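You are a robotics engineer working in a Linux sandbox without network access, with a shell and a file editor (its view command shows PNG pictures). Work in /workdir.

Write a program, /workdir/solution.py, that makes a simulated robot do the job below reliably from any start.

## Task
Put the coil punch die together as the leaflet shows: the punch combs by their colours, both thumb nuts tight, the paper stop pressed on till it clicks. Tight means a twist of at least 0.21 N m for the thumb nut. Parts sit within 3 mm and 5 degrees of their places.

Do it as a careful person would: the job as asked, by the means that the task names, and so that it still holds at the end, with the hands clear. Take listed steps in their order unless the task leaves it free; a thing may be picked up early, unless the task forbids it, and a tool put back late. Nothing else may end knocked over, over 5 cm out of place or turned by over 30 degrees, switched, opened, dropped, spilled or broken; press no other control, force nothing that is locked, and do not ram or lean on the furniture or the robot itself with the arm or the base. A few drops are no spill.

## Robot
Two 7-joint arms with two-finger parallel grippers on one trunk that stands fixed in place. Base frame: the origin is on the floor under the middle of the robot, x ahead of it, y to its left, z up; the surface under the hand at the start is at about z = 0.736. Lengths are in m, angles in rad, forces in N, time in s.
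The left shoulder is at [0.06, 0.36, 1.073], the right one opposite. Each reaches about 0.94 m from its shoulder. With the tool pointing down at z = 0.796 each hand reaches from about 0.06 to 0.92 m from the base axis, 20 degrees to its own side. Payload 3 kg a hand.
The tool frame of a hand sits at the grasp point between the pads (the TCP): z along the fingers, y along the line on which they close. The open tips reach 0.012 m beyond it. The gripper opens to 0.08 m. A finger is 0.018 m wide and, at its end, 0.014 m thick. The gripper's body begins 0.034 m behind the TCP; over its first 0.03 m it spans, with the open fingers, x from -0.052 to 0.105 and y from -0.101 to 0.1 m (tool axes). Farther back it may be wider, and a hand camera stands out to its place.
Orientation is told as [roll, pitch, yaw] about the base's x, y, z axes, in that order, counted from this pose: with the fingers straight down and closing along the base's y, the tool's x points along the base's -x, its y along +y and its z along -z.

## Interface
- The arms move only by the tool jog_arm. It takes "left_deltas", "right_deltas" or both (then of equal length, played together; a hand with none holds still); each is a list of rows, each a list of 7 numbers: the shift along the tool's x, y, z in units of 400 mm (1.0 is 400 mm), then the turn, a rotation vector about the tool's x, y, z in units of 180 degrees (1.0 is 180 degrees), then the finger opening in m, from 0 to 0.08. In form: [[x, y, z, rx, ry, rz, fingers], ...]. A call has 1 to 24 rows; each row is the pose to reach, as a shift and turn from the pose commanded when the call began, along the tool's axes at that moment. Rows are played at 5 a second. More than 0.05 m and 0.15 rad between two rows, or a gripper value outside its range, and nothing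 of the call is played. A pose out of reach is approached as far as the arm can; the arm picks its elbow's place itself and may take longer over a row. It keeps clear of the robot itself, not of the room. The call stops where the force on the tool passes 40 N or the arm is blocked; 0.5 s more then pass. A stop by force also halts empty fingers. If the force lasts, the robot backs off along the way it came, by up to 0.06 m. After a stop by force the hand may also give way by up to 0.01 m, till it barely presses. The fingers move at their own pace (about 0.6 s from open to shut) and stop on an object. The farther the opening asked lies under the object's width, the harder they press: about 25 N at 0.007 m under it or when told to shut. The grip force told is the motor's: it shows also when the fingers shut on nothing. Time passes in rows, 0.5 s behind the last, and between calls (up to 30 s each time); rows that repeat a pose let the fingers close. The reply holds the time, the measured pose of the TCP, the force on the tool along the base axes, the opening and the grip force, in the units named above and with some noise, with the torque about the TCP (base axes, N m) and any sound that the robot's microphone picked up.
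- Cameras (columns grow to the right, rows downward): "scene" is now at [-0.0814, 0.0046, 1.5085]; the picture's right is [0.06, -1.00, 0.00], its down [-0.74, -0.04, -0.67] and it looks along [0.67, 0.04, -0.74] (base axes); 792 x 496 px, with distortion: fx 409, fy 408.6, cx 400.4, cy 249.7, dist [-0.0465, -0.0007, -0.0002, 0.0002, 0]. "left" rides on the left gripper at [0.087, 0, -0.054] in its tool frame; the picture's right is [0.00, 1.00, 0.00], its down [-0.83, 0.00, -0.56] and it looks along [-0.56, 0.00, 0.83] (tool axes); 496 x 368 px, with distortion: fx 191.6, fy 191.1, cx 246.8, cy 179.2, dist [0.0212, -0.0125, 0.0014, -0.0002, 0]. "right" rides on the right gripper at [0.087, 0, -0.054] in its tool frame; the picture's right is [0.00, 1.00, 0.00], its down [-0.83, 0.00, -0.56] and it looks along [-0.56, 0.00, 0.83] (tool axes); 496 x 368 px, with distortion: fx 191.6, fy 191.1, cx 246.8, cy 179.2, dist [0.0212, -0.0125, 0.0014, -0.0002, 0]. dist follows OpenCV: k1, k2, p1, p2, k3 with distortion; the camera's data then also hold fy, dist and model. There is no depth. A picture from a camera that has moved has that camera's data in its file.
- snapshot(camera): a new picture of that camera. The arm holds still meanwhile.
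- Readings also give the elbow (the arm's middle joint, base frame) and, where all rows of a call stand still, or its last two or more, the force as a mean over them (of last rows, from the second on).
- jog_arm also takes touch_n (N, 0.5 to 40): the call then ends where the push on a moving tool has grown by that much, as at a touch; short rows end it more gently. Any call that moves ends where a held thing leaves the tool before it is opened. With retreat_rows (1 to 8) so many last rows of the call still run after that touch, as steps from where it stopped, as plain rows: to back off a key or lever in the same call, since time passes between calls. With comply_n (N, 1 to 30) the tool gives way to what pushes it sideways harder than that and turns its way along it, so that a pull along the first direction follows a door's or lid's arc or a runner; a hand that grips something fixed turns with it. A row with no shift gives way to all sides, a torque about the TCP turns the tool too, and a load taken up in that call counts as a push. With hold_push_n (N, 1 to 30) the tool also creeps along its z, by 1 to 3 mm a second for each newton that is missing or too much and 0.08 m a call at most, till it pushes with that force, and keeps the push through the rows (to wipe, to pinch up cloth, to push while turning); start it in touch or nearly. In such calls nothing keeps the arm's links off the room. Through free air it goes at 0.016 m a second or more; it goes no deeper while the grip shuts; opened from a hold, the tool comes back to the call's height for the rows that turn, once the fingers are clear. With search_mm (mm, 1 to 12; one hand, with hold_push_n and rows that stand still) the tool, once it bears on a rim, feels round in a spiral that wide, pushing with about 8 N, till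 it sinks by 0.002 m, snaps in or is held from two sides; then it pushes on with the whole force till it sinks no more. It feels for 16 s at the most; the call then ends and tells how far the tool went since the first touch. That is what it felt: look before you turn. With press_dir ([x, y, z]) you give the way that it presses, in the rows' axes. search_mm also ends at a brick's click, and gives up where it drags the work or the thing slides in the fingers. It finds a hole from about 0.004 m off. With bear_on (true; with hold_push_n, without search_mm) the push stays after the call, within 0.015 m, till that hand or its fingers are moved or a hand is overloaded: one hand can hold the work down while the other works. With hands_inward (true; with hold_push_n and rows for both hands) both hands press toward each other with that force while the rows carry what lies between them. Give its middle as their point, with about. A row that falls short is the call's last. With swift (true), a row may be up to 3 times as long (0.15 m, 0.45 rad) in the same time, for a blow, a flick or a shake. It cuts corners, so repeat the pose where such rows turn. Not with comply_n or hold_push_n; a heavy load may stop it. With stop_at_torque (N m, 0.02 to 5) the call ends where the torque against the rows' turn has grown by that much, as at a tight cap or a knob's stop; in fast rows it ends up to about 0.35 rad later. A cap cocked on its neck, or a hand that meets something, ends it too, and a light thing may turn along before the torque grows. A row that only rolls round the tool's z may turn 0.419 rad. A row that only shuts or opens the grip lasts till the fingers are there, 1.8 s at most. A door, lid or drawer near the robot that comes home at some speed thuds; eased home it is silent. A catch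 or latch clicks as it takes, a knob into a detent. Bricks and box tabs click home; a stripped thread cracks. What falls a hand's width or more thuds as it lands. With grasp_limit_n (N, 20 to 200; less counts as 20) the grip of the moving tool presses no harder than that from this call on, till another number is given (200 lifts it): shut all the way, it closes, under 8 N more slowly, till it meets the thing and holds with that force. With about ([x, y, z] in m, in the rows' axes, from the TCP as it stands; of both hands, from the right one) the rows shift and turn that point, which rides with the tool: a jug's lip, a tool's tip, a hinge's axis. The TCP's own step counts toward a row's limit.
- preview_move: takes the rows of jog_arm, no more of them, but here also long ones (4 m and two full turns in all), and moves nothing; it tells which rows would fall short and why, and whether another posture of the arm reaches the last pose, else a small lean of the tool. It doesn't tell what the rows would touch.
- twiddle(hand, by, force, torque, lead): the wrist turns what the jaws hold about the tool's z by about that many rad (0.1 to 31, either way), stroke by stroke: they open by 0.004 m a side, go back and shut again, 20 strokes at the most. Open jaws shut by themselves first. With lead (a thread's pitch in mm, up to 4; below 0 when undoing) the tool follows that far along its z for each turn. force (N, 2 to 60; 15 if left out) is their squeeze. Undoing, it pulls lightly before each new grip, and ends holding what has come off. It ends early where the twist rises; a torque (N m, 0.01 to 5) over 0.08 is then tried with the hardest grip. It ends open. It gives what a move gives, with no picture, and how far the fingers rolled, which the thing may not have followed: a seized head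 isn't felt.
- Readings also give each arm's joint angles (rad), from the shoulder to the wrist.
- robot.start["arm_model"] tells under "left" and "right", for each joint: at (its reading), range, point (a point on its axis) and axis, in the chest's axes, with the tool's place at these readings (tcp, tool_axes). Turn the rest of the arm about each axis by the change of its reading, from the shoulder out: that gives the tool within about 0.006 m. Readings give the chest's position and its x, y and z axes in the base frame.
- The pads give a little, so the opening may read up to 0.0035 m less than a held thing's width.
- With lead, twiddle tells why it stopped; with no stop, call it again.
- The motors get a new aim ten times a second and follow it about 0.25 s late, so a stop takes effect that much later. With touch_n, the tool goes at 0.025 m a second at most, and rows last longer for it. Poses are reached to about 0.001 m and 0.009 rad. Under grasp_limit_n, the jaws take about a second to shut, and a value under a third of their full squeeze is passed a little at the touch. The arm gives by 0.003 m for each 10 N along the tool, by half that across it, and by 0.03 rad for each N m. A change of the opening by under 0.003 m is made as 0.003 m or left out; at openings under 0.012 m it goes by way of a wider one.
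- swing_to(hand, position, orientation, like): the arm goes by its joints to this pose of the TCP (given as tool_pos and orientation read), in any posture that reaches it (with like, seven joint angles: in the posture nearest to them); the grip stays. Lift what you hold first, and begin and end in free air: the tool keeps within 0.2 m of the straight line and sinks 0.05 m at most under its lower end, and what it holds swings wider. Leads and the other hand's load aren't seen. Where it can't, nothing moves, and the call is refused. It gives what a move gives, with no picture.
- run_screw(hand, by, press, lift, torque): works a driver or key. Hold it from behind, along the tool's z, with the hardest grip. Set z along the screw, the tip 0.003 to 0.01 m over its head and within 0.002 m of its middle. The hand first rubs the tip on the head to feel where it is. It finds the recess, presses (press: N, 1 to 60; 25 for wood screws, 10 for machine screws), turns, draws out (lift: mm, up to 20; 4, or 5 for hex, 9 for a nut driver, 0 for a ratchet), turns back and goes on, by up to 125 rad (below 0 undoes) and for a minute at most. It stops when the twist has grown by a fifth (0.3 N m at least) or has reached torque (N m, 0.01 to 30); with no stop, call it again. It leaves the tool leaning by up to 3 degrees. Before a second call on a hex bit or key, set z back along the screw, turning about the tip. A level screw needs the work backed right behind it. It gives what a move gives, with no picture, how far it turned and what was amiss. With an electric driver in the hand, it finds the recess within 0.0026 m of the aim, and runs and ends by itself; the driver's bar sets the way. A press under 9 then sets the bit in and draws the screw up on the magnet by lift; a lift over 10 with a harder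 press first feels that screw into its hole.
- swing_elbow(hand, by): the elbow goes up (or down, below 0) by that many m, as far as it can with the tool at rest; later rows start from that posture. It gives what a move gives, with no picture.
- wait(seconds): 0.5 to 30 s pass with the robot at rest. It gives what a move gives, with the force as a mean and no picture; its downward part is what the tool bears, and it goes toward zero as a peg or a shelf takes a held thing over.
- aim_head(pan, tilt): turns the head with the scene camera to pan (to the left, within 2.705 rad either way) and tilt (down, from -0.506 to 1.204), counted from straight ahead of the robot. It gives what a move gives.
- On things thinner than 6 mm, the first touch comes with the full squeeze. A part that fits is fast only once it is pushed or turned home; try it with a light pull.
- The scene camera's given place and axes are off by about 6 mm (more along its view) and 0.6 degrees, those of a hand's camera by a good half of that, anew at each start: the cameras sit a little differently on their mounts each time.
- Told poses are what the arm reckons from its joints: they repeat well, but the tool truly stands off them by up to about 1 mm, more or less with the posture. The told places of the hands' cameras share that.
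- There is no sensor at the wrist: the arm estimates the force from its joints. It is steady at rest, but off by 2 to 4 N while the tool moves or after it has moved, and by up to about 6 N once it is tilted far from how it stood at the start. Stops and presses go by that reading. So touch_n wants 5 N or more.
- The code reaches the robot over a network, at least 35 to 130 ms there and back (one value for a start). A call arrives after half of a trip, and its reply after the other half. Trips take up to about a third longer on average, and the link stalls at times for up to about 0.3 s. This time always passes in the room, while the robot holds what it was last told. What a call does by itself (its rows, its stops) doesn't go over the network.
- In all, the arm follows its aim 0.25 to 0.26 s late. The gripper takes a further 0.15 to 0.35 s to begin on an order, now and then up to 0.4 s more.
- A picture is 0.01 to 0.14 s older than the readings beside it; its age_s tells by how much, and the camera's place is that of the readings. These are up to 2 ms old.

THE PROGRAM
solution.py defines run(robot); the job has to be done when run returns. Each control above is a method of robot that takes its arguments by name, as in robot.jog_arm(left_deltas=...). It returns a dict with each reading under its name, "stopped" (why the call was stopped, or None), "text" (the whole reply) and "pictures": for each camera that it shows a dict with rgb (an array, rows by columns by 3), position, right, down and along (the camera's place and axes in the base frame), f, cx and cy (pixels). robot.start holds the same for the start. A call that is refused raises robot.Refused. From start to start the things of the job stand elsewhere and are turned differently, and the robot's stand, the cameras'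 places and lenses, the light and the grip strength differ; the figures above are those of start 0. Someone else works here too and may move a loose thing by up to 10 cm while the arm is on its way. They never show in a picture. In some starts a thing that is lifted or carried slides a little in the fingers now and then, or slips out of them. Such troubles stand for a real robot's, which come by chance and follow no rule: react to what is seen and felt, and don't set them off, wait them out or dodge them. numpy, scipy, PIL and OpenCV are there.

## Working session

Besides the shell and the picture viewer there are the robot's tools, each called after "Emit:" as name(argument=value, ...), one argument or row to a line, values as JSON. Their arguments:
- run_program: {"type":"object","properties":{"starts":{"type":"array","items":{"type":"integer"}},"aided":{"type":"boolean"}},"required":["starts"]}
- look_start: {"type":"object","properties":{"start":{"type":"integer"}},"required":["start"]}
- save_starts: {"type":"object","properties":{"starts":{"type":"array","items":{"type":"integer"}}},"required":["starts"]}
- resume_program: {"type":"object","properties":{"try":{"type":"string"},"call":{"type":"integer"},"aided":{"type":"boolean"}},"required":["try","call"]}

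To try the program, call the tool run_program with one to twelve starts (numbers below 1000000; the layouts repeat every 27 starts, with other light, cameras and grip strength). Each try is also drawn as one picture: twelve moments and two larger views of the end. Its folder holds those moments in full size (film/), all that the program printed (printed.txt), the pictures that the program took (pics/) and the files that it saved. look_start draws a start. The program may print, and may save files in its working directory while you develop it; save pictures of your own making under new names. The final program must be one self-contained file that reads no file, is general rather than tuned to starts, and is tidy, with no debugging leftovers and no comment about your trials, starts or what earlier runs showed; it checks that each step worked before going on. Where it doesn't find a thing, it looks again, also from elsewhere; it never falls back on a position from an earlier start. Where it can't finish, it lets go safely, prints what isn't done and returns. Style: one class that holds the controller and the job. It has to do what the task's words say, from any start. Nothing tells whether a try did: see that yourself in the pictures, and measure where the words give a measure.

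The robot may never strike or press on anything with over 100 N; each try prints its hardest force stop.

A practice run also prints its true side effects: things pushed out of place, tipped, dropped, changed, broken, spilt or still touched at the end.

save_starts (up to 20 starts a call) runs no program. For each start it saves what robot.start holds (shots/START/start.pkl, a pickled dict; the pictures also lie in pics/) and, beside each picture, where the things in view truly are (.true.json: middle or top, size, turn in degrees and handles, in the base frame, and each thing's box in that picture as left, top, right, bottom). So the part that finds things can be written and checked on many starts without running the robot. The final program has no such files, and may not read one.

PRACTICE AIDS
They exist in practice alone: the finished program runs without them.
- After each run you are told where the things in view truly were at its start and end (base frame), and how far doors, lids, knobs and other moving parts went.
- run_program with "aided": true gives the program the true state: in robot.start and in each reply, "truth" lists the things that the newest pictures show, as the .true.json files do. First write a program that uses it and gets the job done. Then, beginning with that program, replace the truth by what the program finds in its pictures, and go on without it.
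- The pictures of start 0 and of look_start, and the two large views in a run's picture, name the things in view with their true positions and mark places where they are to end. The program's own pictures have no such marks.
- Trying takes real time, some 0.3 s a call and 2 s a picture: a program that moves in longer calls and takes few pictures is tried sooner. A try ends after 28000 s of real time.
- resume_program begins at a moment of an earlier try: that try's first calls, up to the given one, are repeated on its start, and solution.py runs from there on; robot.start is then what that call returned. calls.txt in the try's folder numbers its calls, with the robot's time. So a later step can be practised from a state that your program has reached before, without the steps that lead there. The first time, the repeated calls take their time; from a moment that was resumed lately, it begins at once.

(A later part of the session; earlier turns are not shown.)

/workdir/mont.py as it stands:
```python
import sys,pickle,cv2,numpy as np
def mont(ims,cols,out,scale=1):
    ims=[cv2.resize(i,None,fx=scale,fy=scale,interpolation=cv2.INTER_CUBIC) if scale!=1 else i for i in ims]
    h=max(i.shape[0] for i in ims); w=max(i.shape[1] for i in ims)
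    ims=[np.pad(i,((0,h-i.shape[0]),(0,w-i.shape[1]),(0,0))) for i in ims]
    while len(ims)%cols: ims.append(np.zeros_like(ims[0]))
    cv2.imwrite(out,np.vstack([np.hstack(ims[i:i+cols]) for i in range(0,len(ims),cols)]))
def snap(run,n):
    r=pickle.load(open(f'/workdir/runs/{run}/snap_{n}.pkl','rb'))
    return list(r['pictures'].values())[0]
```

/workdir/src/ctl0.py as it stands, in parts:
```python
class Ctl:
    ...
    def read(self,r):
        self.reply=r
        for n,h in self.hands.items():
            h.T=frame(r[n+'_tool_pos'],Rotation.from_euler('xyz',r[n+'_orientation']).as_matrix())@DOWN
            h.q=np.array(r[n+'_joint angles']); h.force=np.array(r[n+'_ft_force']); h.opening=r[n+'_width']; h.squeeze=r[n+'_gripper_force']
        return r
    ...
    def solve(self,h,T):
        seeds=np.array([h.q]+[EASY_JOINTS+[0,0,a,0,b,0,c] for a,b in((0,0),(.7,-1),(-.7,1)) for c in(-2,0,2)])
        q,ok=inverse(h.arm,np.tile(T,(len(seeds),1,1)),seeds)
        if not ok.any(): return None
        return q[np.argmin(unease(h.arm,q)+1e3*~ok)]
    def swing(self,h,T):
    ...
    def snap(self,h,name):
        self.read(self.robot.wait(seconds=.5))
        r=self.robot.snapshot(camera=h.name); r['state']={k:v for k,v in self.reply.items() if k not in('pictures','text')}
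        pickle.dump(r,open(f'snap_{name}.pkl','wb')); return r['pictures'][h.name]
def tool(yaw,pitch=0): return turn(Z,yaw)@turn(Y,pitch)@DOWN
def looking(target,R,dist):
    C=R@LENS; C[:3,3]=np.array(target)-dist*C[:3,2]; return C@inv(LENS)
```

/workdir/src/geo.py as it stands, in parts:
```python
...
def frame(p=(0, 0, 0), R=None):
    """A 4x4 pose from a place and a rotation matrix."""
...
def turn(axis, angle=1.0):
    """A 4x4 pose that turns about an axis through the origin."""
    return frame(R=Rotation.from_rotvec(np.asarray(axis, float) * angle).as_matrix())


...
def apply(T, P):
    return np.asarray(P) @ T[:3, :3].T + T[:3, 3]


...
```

View /workdir/tmp/a.png

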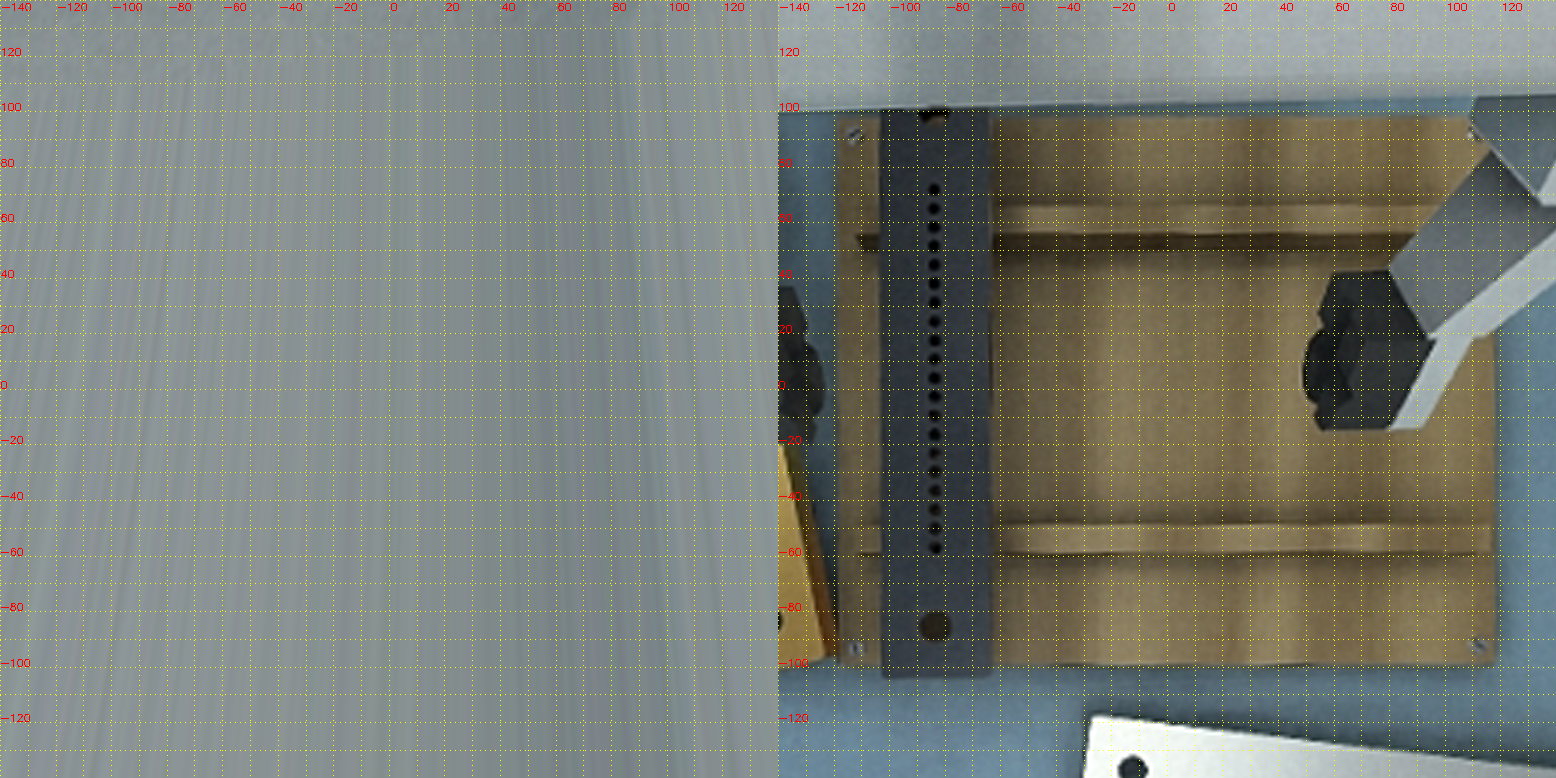

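```bash
cd /workdir
cat > solution.py <<'E'
exec(open('/workdir/dev.py').read())
def run(robot):
    c=Ctl(robot); L,R=c.hands['left'],c.hands['right']
    import builtins,io,contextlib
    with contextlib.redirect_stdout(io.StringIO()) as log:
        c.swing(L,frame([.35,.62,1.0])@tool(.6)); c.swing(R,frame([.35,-.62,1.0])@tool(-.6))
        c.read(robot.aim_head(pan=0.1,tilt=.85)); c.read(robot.wait(seconds=.5))
        r=robot.snapshot(camera='scene'); pickle.dump(r,open('snap_scene.pkl','wb'))
        tr=r['truth']; d=[t for t in tr if t['name']=='die plate'][0]
        F=frame([*d['centre'][:2],d['centre'][2]-.027])@turn(Z,np.radians(d['yaw']+90))
        def go(h,lst):
            for i,(x,y,yaw,p,dist) in enumerate(lst):
                P=apply(F,[x*MM,y*MM,0])
                for dy,dp in((0,0),(0,-.2),(.4,0),(-.4,0),(.4,-.3),(-.4,-.3)):
                    T=looking(P,tool(yaw+dy,p+dp),dist)
                    if c.solve(h,T) is not None and c.swing(h,T): c.snap(h,h.name[0]+str(i)); break
                else: print('skip',h.name,i,file=sys.stderr)
        go(R,[(70,-450,-1.1,.1,.28),(70,-560,0,0,.28),(-30,-680,0,.45,.25),(-10,-500,1.4,.45,.25),(190,-680,2.6,.55,.25),(190,-500,3.1,.55,.25),(150,-320,3.3,.55,.26)])
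        c.swing(R,frame([.45,-.5,1.05])@tool(1.5))
        go(L,[(80,-150,1.1,.1,.28),(80,-50,0,0,.28),(-30,60,0,.45,.25),(-20,-200,-1.4,.45,.25),(190,60,-2.6,.55,.25),(180,-180,-3.2,.55,.25)])
    print([l for l in log.getvalue().split('\n') if 'refus' in l or 'stop' in l])
E
```

```text
(no output)
```

Emit:
run_program(
  starts=[0,1,2,3,4,5,6,7,8],
  aided=true,
)

```text
start 0: the program ran to its end; ended at 44 s after 43 calls; force stops 0; side effects: none; picture: runs/011_start0/film.png
truly, at the start (base frame, m): die shoe middle [0.639, -0.027, 0.792], turned -2.0 degrees; chip pan middle [0.654, 0.091, 0.745], turned -29.0 degrees; die plate middle [0.565, 0.336, 0.763], turned -96.0 degrees; guide plate middle [0.489, 0.344, 0.747], turned -84.0 degrees; top bar middle [0.702, 0.175, 0.742], turned 168.0 degrees; punch comb middle [0.635, -0.146, 0.754], turned -36.0 degrees; punch comb middle [0.665, -0.241, 0.772], turned -96.0 degrees; punch comb middle [0.584, -0.342, 0.755], turned 29.0 degrees; punch comb middle [0.61, -0.279, 0.754], turned -175.0 degrees; punch comb middle [0.635, -0.184, 0.754], turned 97.0 degrees; spacer ring middle [0.565, -0.135, 0.749], turned -84.0 degrees; pillar sleeve middle [0.506, -0.21, 0.756], turned 66.0 degrees; spacer ring middle [0.568, -0.212, 0.749], turned -96.0 degrees; pillar sleeve middle [0.792, -0.329, 0.746], turned 1.0 degrees; thumb nut middle [0.561, -0.259, 0.755], turned -78.0 degrees; thumb nut middle [0.495, -0.292, 0.755], turned -155.0 degrees
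truly, at the end (base frame, m): die shoe middle [0.639, -0.027, 0.792], turned -2.0 degrees; chip pan middle [0.654, 0.091, 0.745], turned -29.0 degrees; die plate middle [0.565, 0.336, 0.763], turned -96.0 degrees; guide plate middle [0.489, 0.344, 0.747], turned -84.0 degrees; top bar middle [0.702, 0.175, 0.742], turned 168.0 degrees; punch comb middle [0.635, -0.146, 0.754], turned -36.0 degrees; punch comb middle [0.665, -0.241, 0.772], turned -96.0 degrees; punch comb middle [0.584, -0.342, 0.755], turned 29.0 degrees; punch comb middle [0.61, -0.279, 0.754], turned -175.0 degrees; punch comb middle [0.635, -0.184, 0.754], turned 97.0 degrees; spacer ring middle [0.565, -0.135, 0.749], turned -84.0 degrees; pillar sleeve middle [0.506, -0.21, 0.756], turned 66.0 degrees; spacer ring middle [0.568, -0.212, 0.749], turned -96.0 degrees; pillar sleeve middle [0.792, -0.329, 0.746], turned 1.0 degrees; thumb nut middle [0.561, -0.259, 0.755], turned -78.0 degrees; thumb nut middle [0.495, -0.292, 0.755], turned -155.0 degrees
[]

start 1: the program ran to its end; ended at 47 s after 43 calls; force stops 0; side effects: none; picture: runs/011_start1/film.png
truly, at the start (base frame, m): die shoe middle [0.724, 0.126, 0.787], turned 152.0 degrees; chip pan middle [0.555, 0.134, 0.739], turned -97.0 degrees; die plate middle [0.556, 0.395, 0.757], turned -83.0 degrees; guide plate middle [0.635, 0.405, 0.758], turned -83.0 degrees; top bar middle [0.715, 0.414, 0.758], turned -83.0 degrees; punch comb middle [0.733, -0.029, 0.748], turned 72.0 degrees; punch comb middle [0.816, -0.15, 0.748], turned 176.0 degrees; punch comb middle [0.75, -0.299, 0.753], turned 16.0 degrees; punch comb middle [0.784, -0.195, 0.767], turned -83.0 degrees; punch comb middle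 [0.772, -0.099, 0.768], turned -83.0 degrees; spacer ring middle [0.642, -0.069, 0.743], turned -84.0 degrees; pillar sleeve middle [0.823, -0.088, 0.741], turned 130.0 degrees; spacer ring middle [0.604, -0.13, 0.749], turned -95.0 degrees; pillar sleeve middle [0.539, -0.106, 0.741], turned -34.0 degrees; thumb nut middle [0.677, -0.238, 0.749], turned 175.0 degrees; thumb nut middle [0.703, -0.327, 0.739], turned -139.0 degrees
truly, at the end (base frame, m): die shoe middle [0.724, 0.126, 0.787], turned 152.0 degrees; chip pan middle [0.555, 0.134, 0.739], turned -97.0 degrees; die plate middle [0.556, 0.395, 0.757], turned -83.0 degrees; guide plate middle [0.635, 0.405, 0.758], turned -83.0 degrees; top bar middle [0.715, 0.414, 0.758], turned -83.0 degrees; punch comb middle [0.733, -0.029, 0.748], turned 72.0 degrees; punch comb middle [0.816, -0.15, 0.748], turned 176.0 degrees; punch comb middle [0.75, -0.299, 0.753], turned 16.0 degrees; punch comb middle [0.784, -0.195, 0.767], turned -83.0 degrees; punch comb middle [0.772, -0.099, 0.768], turned -83.0 degrees; spacer ring middle [0.642, -0.069, 0.743], turned -84.0 degrees; pillar sleeve middle [0.823, -0.088, 0.741], turned 130.0 degrees; spacer ring middle [0.604, -0.13, 0.749], turned -95.0 degrees; pillar sleeve middle [0.539, -0.106, 0.741], turned -34.0 degrees; thumb nut middle [0.677, -0.238, 0.749], turned 175.0 degrees; thumb nut middle [0.703, -0.327, 0.739], turned -139.0 degrees
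[]

start 2: the program ran to its end; ended at 50 s after 43 calls; force stops 0; side effects: none; picture: runs/011_start2/film.png
truly, at the start (base frame, m): die shoe middle [0.74, 0.168, 0.794], turned -124.0 degrees; chip pan middle [0.576, 0.197, 0.746], turned 109.0 degrees; die plate middle [0.618, 0.435, 0.764], turned -83.0 degrees; guide plate middle [0.696, 0.449, 0.765], turned -81.0 degrees; top bar middle [0.777, 0.454, 0.765], turned -83.0 degrees; punch comb middle [0.861, 0.009, 0.755], turned -38.0 degrees; punch comb middle [0.803, -0.077, 0.755], turned 28.0 degrees; punch comb middle [0.821, -0.196, 0.755], turned -177.0 degrees; punch comb middle [0.693, -0.071, 0.755], turned 93.0 degrees; punch comb middle [0.87, -0.078, 0.755], turned 117.0 degrees; spacer ring middle [0.748, -0.022, 0.76], turned -83.0 degrees; pillar sleeve middle [0.687, 0.033, 0.748], turned 12.0 degrees; spacer ring middle [0.75, -0.131, 0.75], turned -77.0 degrees; pillar sleeve middle [0.572, 0.057, 0.748], turned 163.0 degrees; thumb nut middle [0.684, -0.172, 0.756], turned -120.0 degrees; thumb nut middle [0.744, -0.229, 0.756], turned 166.0 degrees
truly, at the end (base frame, m): die shoe middle [0.74, 0.168, 0.794], turned -124.0 degrees; chip pan middle [0.576, 0.197, 0.746], turned 109.0 degrees; die plate middle [0.618, 0.435, 0.764], turned -83.0 degrees; guide plate middle [0.696, 0.449, 0.765], turned -81.0 degrees; top bar middle [0.777, 0.454, 0.765], turned -83.0 degrees; punch comb middle [0.861, 0.009, 0.755], turned -38.0 degrees; punch comb middle [0.803, -0.077, 0.755], turned 28.0 degrees; punch comb middle [0.821, -0.196, 0.755], turned -177.0 degrees; punch comb middle [0.693, -0.071, 0.755], turned 93.0 degrees; punch comb middle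 [0.87, -0.078, 0.755], turned 117.0 degrees; spacer ring middle [0.748, -0.022, 0.76], turned -83.0 degrees; pillar sleeve middle [0.687, 0.033, 0.748], turned 12.0 degrees; spacer ring middle [0.75, -0.131, 0.75], turned -77.0 degrees; pillar sleeve middle [0.572, 0.057, 0.748], turned 163.0 degrees; thumb nut middle [0.684, -0.172, 0.756], turned -120.0 degrees; thumb nut middle [0.744, -0.229, 0.756], turned 166.0 degrees
[]

start 3: the program ran to its end; ended at 48 s after 43 calls; force stops 0; side effects: none; picture: runs/011_start3/film.png
truly, at the start (base frame, m): die shoe middle [0.581, 0.055, 0.794], turned 164.0 degrees; chip pan middle [0.45, 0.272, 0.746], turned 68.0 degrees; die plate middle [0.558, 0.37, 0.764], turned -90.0 degrees; guide plate middle [0.706, 0.389, 0.753], turned -179.0 degrees; top bar middle [0.796, 0.212, 0.743], turned 95.0 degrees; punch comb middle [0.773, -0.032, 0.758], turned -84.0 degrees; punch comb middle [0.776, -0.239, 0.755], turned -154.0 degrees; punch comb middle [0.809, -0.338, 0.76], turned -77.0 degrees; punch comb middle [0.819, -0.252, 0.759], turned -18.0 degrees; punch comb middle [0.782, -0.162, 0.758], turned -79.0 degrees; spacer ring middle [0.602, -0.117, 0.75], turned -113.0 degrees; pillar sleeve middle [0.657, 0.194, 0.748], turned 32.0 degrees; spacer ring middle [0.644, -0.203, 0.75], turned -82.0 degrees; pillar sleeve middle [0.712, -0.34, 0.748], turned 137.0 degrees; thumb nut middle [0.593, -0.171, 0.756], turned -151.0 degrees; thumb nut middle [0.659, -0.315, 0.756], turned 90.0 degrees
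truly, at the end (base frame, m): die shoe middle [0.581, 0.055, 0.794], turned 164.0 degrees; chip pan middle [0.45, 0.272, 0.746], turned 68.0 degrees; die plate middle [0.558, 0.37, 0.764], turned -90.0 degrees; guide plate middle [0.706, 0.389, 0.753], turned -179.0 degrees; top bar middle [0.796, 0.212, 0.743], turned 95.0 degrees; punch comb middle [0.773, -0.032, 0.758], turned -84.0 degrees; punch comb middle [0.776, -0.239, 0.755], turned -154.0 degrees; punch comb middle [0.809, -0.338, 0.76], turned -77.0 degrees; punch comb middle [0.819, -0.252, 0.759], turned -18.0 degrees; punch comb middle [0.782, -0.162, 0.758], turned -79.0 degrees; spacer ring middle [0.602, -0.117, 0.75], turned -113.0 degrees; pillar sleeve middle [0.657, 0.194, 0.748], turned 32.0 degrees; spacer ring middle [0.644, -0.203, 0.75], turned -82.0 degrees; pillar sleeve middle [0.712, -0.34, 0.748], turned 137.0 degrees; thumb nut middle [0.593, -0.171, 0.756], turned -151.0 degrees; thumb nut middle [0.659, -0.315, 0.756], turned 90.0 degrees
[]

start 4: the program ran to its end; ended at 46 s after 43 calls; force stops 0; side effects: none; picture: runs/011_start4/film.png
truly, at the start (base frame, m): die shoe middle [0.6, 0.181, 0.794], turned 99.0 degrees; chip pan middle [0.728, 0.233, 0.747], turned 110.0 degrees; die plate middle [0.557, 0.431, 0.765], turned -89.0 degrees; guide plate middle [0.467, 0.275, 0.744], turned -100.0 degrees; top bar middle [0.724, 0.409, 0.754], turned 178.0 degrees; punch comb middle [0.789, -0.019, 0.758], turned 124.0 degrees; punch comb middle [0.681, -0.15, 0.756], turned -18.0 degrees; punch comb middle [0.792, -0.2, 0.76], turned -53.0 degrees; punch comb middle [0.718, -0.181, 0.774], turned -89.0 degrees; punch comb middle [0.78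, -0.134, 0.758], turned 104.0 degrees; spacer ring middle [0.657, -0.045, 0.751], turned -102.0 degrees; pillar sleeve middle [0.501, 0.128, 0.748], turned -50.0 degrees; spacer ring middle [0.582, -0.137, 0.751], turned -86.0 degrees; pillar sleeve middle [0.5, 0.064, 0.748], turned -167.0 degrees; thumb nut middle [0.573, -0.088, 0.757], turned -13.0 degrees; thumb nut middle [0.653, -0.212, 0.757], turned -148.0 degrees
truly, at the end (base frame, m): die shoe middle [0.6, 0.181, 0.794], turned 99.0 degrees; chip pan middle [0.728, 0.233, 0.747], turned 110.0 degrees; die plate middle [0.557, 0.431, 0.765], turned -89.0 degrees; guide plate middle [0.467, 0.275, 0.744], turned -100.0 degrees; top bar middle [0.724, 0.409, 0.754], turned 178.0 degrees; punch comb middle [0.789, -0.019, 0.758], turned 124.0 degrees; punch comb middle [0.681, -0.15, 0.756], turned -18.0 degrees; punch comb middle [0.792, -0.2, 0.76], turned -53.0 degrees; punch comb middle [0.718, -0.181, 0.774], turned -89.0 degrees; punch comb middle [0.78, -0.134, 0.758], turned 104.0 degrees; spacer ring middle [0.657, -0.045, 0.751], turned -102.0 degrees; pillar sleeve middle [0.501, 0.128, 0.748], turned -50.0 degrees; spacer ring middle [0.582, -0.137, 0.751], turned -86.0 degrees; pillar sleeve middle [0.5, 0.064, 0.748], turned -167.0 degrees; thumb nut middle [0.573, -0.088, 0.757], turned -13.0 degrees; thumb nut middle [0.653, -0.212, 0.757], turned -148.0 degrees
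[]

start 5: the program ran to its end; ended at 44 s after 43 calls; force stops 0; side effects: none; picture: runs/011_start5/film.png
truly, at the start (base frame, m): die shoe middle [0.725, 0.005, 0.797], turned 95.0 degrees; chip pan middle [0.595, 0.017, 0.749], turned 99.0 degrees; die plate middle [0.61, 0.298, 0.767], turned -90.0 degrees; guide plate middle [0.52, 0.23, 0.746], turned -97.0 degrees; top bar middle [0.828, 0.356, 0.754], turned -116.0 degrees; punch comb middle [0.817, -0.191, 0.761], turned -178.0 degrees; punch comb middle [0.825, -0.286, 0.762], turned 83.0 degrees; punch comb middle [0.788, -0.411, 0.753], turned -95.0 degrees; punch comb middle [0.763, -0.316, 0.777], turned -90.0 degrees; punch comb middle [0.733, -0.23, 0.758], turned -12.0 degrees; spacer ring middle [0.617, -0.202, 0.753], turned -113.0 degrees; pillar sleeve middle [0.482, -0.111, 0.751], turned -25.0 degrees; spacer ring middle [0.683, -0.172, 0.763], turned -88.0 degrees; pillar sleeve middle [0.498, -0.272, 0.751], turned -107.0 degrees; thumb nut middle [0.669, -0.288, 0.759], turned 134.0 degrees; thumb nut middle [0.605, -0.32, 0.759], turned -154.0 degrees
truly, at the end (base frame, m): die shoe middle [0.725, 0.005, 0.797], turned 95.0 degrees; chip pan middle [0.595, 0.017, 0.749], turned 99.0 degrees; die plate middle [0.61, 0.298, 0.767], turned -90.0 degrees; guide plate middle [0.52, 0.23, 0.746], turned -97.0 degrees; top bar middle [0.828, 0.356, 0.754], turned -116.0 degrees; punch comb middle [0.817, -0.191, 0.761], turned -178.0 degrees; punch comb middle [0.825, -0.286, 0.762], turned 83.0 degrees; punch comb middle [0.788, -0.411, 0.753], turned -95.0 degrees; punch comb middle [0.763, -0.316, 0.777], turned -90.0 degrees; punch comb middle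 [0.733, -0.23, 0.758], turned -12.0 degrees; spacer ring middle [0.617, -0.202, 0.753], turned -113.0 degrees; pillar sleeve middle [0.482, -0.111, 0.751], turned -25.0 degrees; spacer ring middle [0.683, -0.172, 0.763], turned -88.0 degrees; pillar sleeve middle [0.498, -0.272, 0.751], turned -107.0 degrees; thumb nut middle [0.669, -0.288, 0.759], turned 134.0 degrees; thumb nut middle [0.605, -0.32, 0.759], turned -154.0 degrees
[]

start 6: the program ran to its end; ended at 50 s after 43 calls; force stops 0; side effects: none; picture: runs/011_start6/film.png
truly, at the start (base frame, m): die shoe middle [0.779, -0.048, 0.805], turned -9.0 degrees; chip pan middle [0.588, 0.077, 0.758], turned 104.0 degrees; die plate middle [0.706, 0.26, 0.776], turned -95.0 degrees; guide plate middle [0.817, 0.254, 0.777], turned -96.0 degrees; top bar middle [0.933, 0.314, 0.76], turned -88.0 degrees; punch comb middle [0.868, -0.183, 0.769], turned 135.0 degrees; punch comb middle [0.833, -0.322, 0.767], turned 177.0 degrees; punch comb middle [0.833, -0.388, 0.767], turned -67.0 degrees; punch comb middle [0.875, -0.373, 0.77], turned 51.0 degrees; punch comb middle [0.758, -0.288, 0.767], turned 73.0 degrees; spacer ring middle [0.736, -0.213, 0.772], turned -95.0 degrees; pillar sleeve middle [0.659, -0.455, 0.76], turned -6.0 degrees; spacer ring middle [0.7, -0.319, 0.762], turned -78.0 degrees; pillar sleeve middle [0.635, -0.206, 0.769], turned 27.0 degrees; thumb nut middle [0.682, -0.252, 0.768], turned -96.0 degrees; thumb nut middle [0.754, -0.396, 0.768], turned -137.0 degrees
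truly, at the end (base frame, m): die shoe middle [0.779, -0.048, 0.805], turned -9.0 degrees; chip pan middle [0.588, 0.077, 0.758], turned 104.0 degrees; die plate middle [0.706, 0.26, 0.776], turned -95.0 degrees; guide plate middle [0.817, 0.254, 0.777], turned -96.0 degrees; top bar middle [0.933, 0.314, 0.76], turned -88.0 degrees; punch comb middle [0.868, -0.183, 0.769], turned 135.0 degrees; punch comb middle [0.833, -0.322, 0.767], turned 177.0 degrees; punch comb middle [0.833, -0.388, 0.767], turned -67.0 degrees; punch comb middle [0.875, -0.373, 0.77], turned 51.0 degrees; punch comb middle [0.758, -0.288, 0.767], turned 73.0 degrees; spacer ring middle [0.736, -0.213, 0.772], turned -95.0 degrees; pillar sleeve middle [0.659, -0.455, 0.76], turned -6.0 degrees; spacer ring middle [0.7, -0.319, 0.762], turned -78.0 degrees; pillar sleeve middle [0.635, -0.206, 0.769], turned 27.0 degrees; thumb nut middle [0.682, -0.252, 0.768], turned -96.0 degrees; thumb nut middle [0.754, -0.396, 0.768], turned -137.0 degrees
[]

start 7: the program ran to its end; ended at 46 s after 43 calls; force stops 0; side effects: none; picture: runs/011_start7/film.png
truly, at the start (base frame, m): die shoe middle [0.607, 0.066, 0.805], turned -172.0 degrees; chip pan middle [0.793, 0.091, 0.757], turned 79.0 degrees; die plate middle [0.625, 0.308, 0.775], turned -93.0 degrees; guide plate middle [0.703, 0.335, 0.776], turned -94.0 degrees; top bar middle [0.785, 0.299, 0.776], turned -93.0 degrees; punch comb middle [0.8, -0.193, 0.769], turned 76.0 degrees; punch comb middle [0.838, -0.3, 0.77], turned 163.0 degrees; punch comb middle [0.693, -0.415, 0.771], turned -124.0 degrees; punch comb middle [0.845, -0.344, 0.77], turned -170.0 degrees; punch comb middle [0.804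, -0.252, 0.769], turned 129.0 degrees; spacer ring middle [0.629, -0.171, 0.761], turned -87.0 degrees; pillar sleeve middle [0.486, -0.071, 0.759], turned -42.0 degrees; spacer ring middle [0.699, -0.203, 0.761], turned -80.0 degrees; pillar sleeve middle [0.793, -0.125, 0.759], turned -113.0 degrees; thumb nut middle [0.612, -0.259, 0.767], turned -70.0 degrees; thumb nut middle [0.589, -0.314, 0.767], turned 7.0 degrees
truly, at the end (base frame, m): die shoe middle [0.607, 0.066, 0.805], turned -172.0 degrees; chip pan middle [0.793, 0.091, 0.757], turned 79.0 degrees; die plate middle [0.625, 0.308, 0.775], turned -93.0 degrees; guide plate middle [0.703, 0.335, 0.776], turned -94.0 degrees; top bar middle [0.785, 0.299, 0.776], turned -93.0 degrees; punch comb middle [0.8, -0.193, 0.769], turned 76.0 degrees; punch comb middle [0.838, -0.3, 0.77], turned 163.0 degrees; punch comb middle [0.693, -0.415, 0.771], turned -124.0 degrees; punch comb middle [0.845, -0.344, 0.77], turned -170.0 degrees; punch comb middle [0.804, -0.252, 0.769], turned 129.0 degrees; spacer ring middle [0.629, -0.171, 0.761], turned -87.0 degrees; pillar sleeve middle [0.486, -0.071, 0.759], turned -42.0 degrees; spacer ring middle [0.699, -0.203, 0.761], turned -80.0 degrees; pillar sleeve middle [0.793, -0.125, 0.759], turned -113.0 degrees; thumb nut middle [0.612, -0.259, 0.767], turned -70.0 degrees; thumb nut middle [0.589, -0.314, 0.767], turned 7.0 degrees
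[]

start 8: the program ran to its end; ended at 45 s after 43 calls; force stops 0; side effects: none; picture: runs/011_start8/film.png
truly, at the start (base frame, m): die shoe middle [0.71, 0.085, 0.791], turned 129.0 degrees; chip pan middle [0.519, 0.066, 0.743], turned 79.0 degrees; die plate middle [0.611, 0.338, 0.761], turned -95.0 degrees; guide plate middle [0.691, 0.332, 0.762], turned -95.0 degrees; top bar middle [0.842, 0.348, 0.748], turned 27.0 degrees; punch comb middle [0.681, -0.096, 0.755], turned -168.0 degrees; punch comb middle [0.721, -0.237, 0.771], turned -95.0 degrees; punch comb middle [0.68, -0.288, 0.752], turned -105.0 degrees; punch comb middle [0.76, -0.296, 0.752], turned -38.0 degrees; punch comb middle [0.771, -0.226, 0.745], turned 63.0 degrees; spacer ring middle [0.69, -0.139, 0.747], turned -90.0 degrees; pillar sleeve middle [0.464, -0.139, 0.745], turned -123.0 degrees; spacer ring middle [0.643, -0.175, 0.747], turned -96.0 degrees; pillar sleeve middle [0.843, -0.263, 0.745], turned 94.0 degrees; thumb nut middle [0.586, -0.179, 0.753], turned 144.0 degrees; thumb nut middle [0.61, -0.279, 0.753], turned -86.0 degrees
truly, at the end (base frame, m): die shoe middle [0.71, 0.085, 0.791], turned 129.0 degrees; chip pan middle [0.519, 0.066, 0.743], turned 79.0 degrees; die plate middle [0.611, 0.338, 0.761], turned -95.0 degrees; guide plate middle [0.691, 0.332, 0.762], turned -95.0 degrees; top bar middle [0.842, 0.348, 0.748], turned 27.0 degrees; punch comb middle [0.681, -0.096, 0.755], turned -168.0 degrees; punch comb middle [0.721, -0.237, 0.771], turned -95.0 degrees; punch comb middle [0.68, -0.288, 0.752], turned -105.0 degrees; punch comb middle [0.76, -0.296, 0.752], turned -38.0 degrees; punch comb middle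 [0.771, -0.226, 0.745], turned 63.0 degrees; spacer ring middle [0.69, -0.139, 0.747], turned -90.0 degrees; pillar sleeve middle [0.464, -0.139, 0.745], turned -123.0 degrees; spacer ring middle [0.643, -0.175, 0.747], turned -96.0 degrees; pillar sleeve middle [0.843, -0.263, 0.745], turned 94.0 degrees; thumb nut middle [0.586, -0.179, 0.753], turned 144.0 degrees; thumb nut middle [0.61, -0.279, 0.753], turned -86.0 degrees
[]
```

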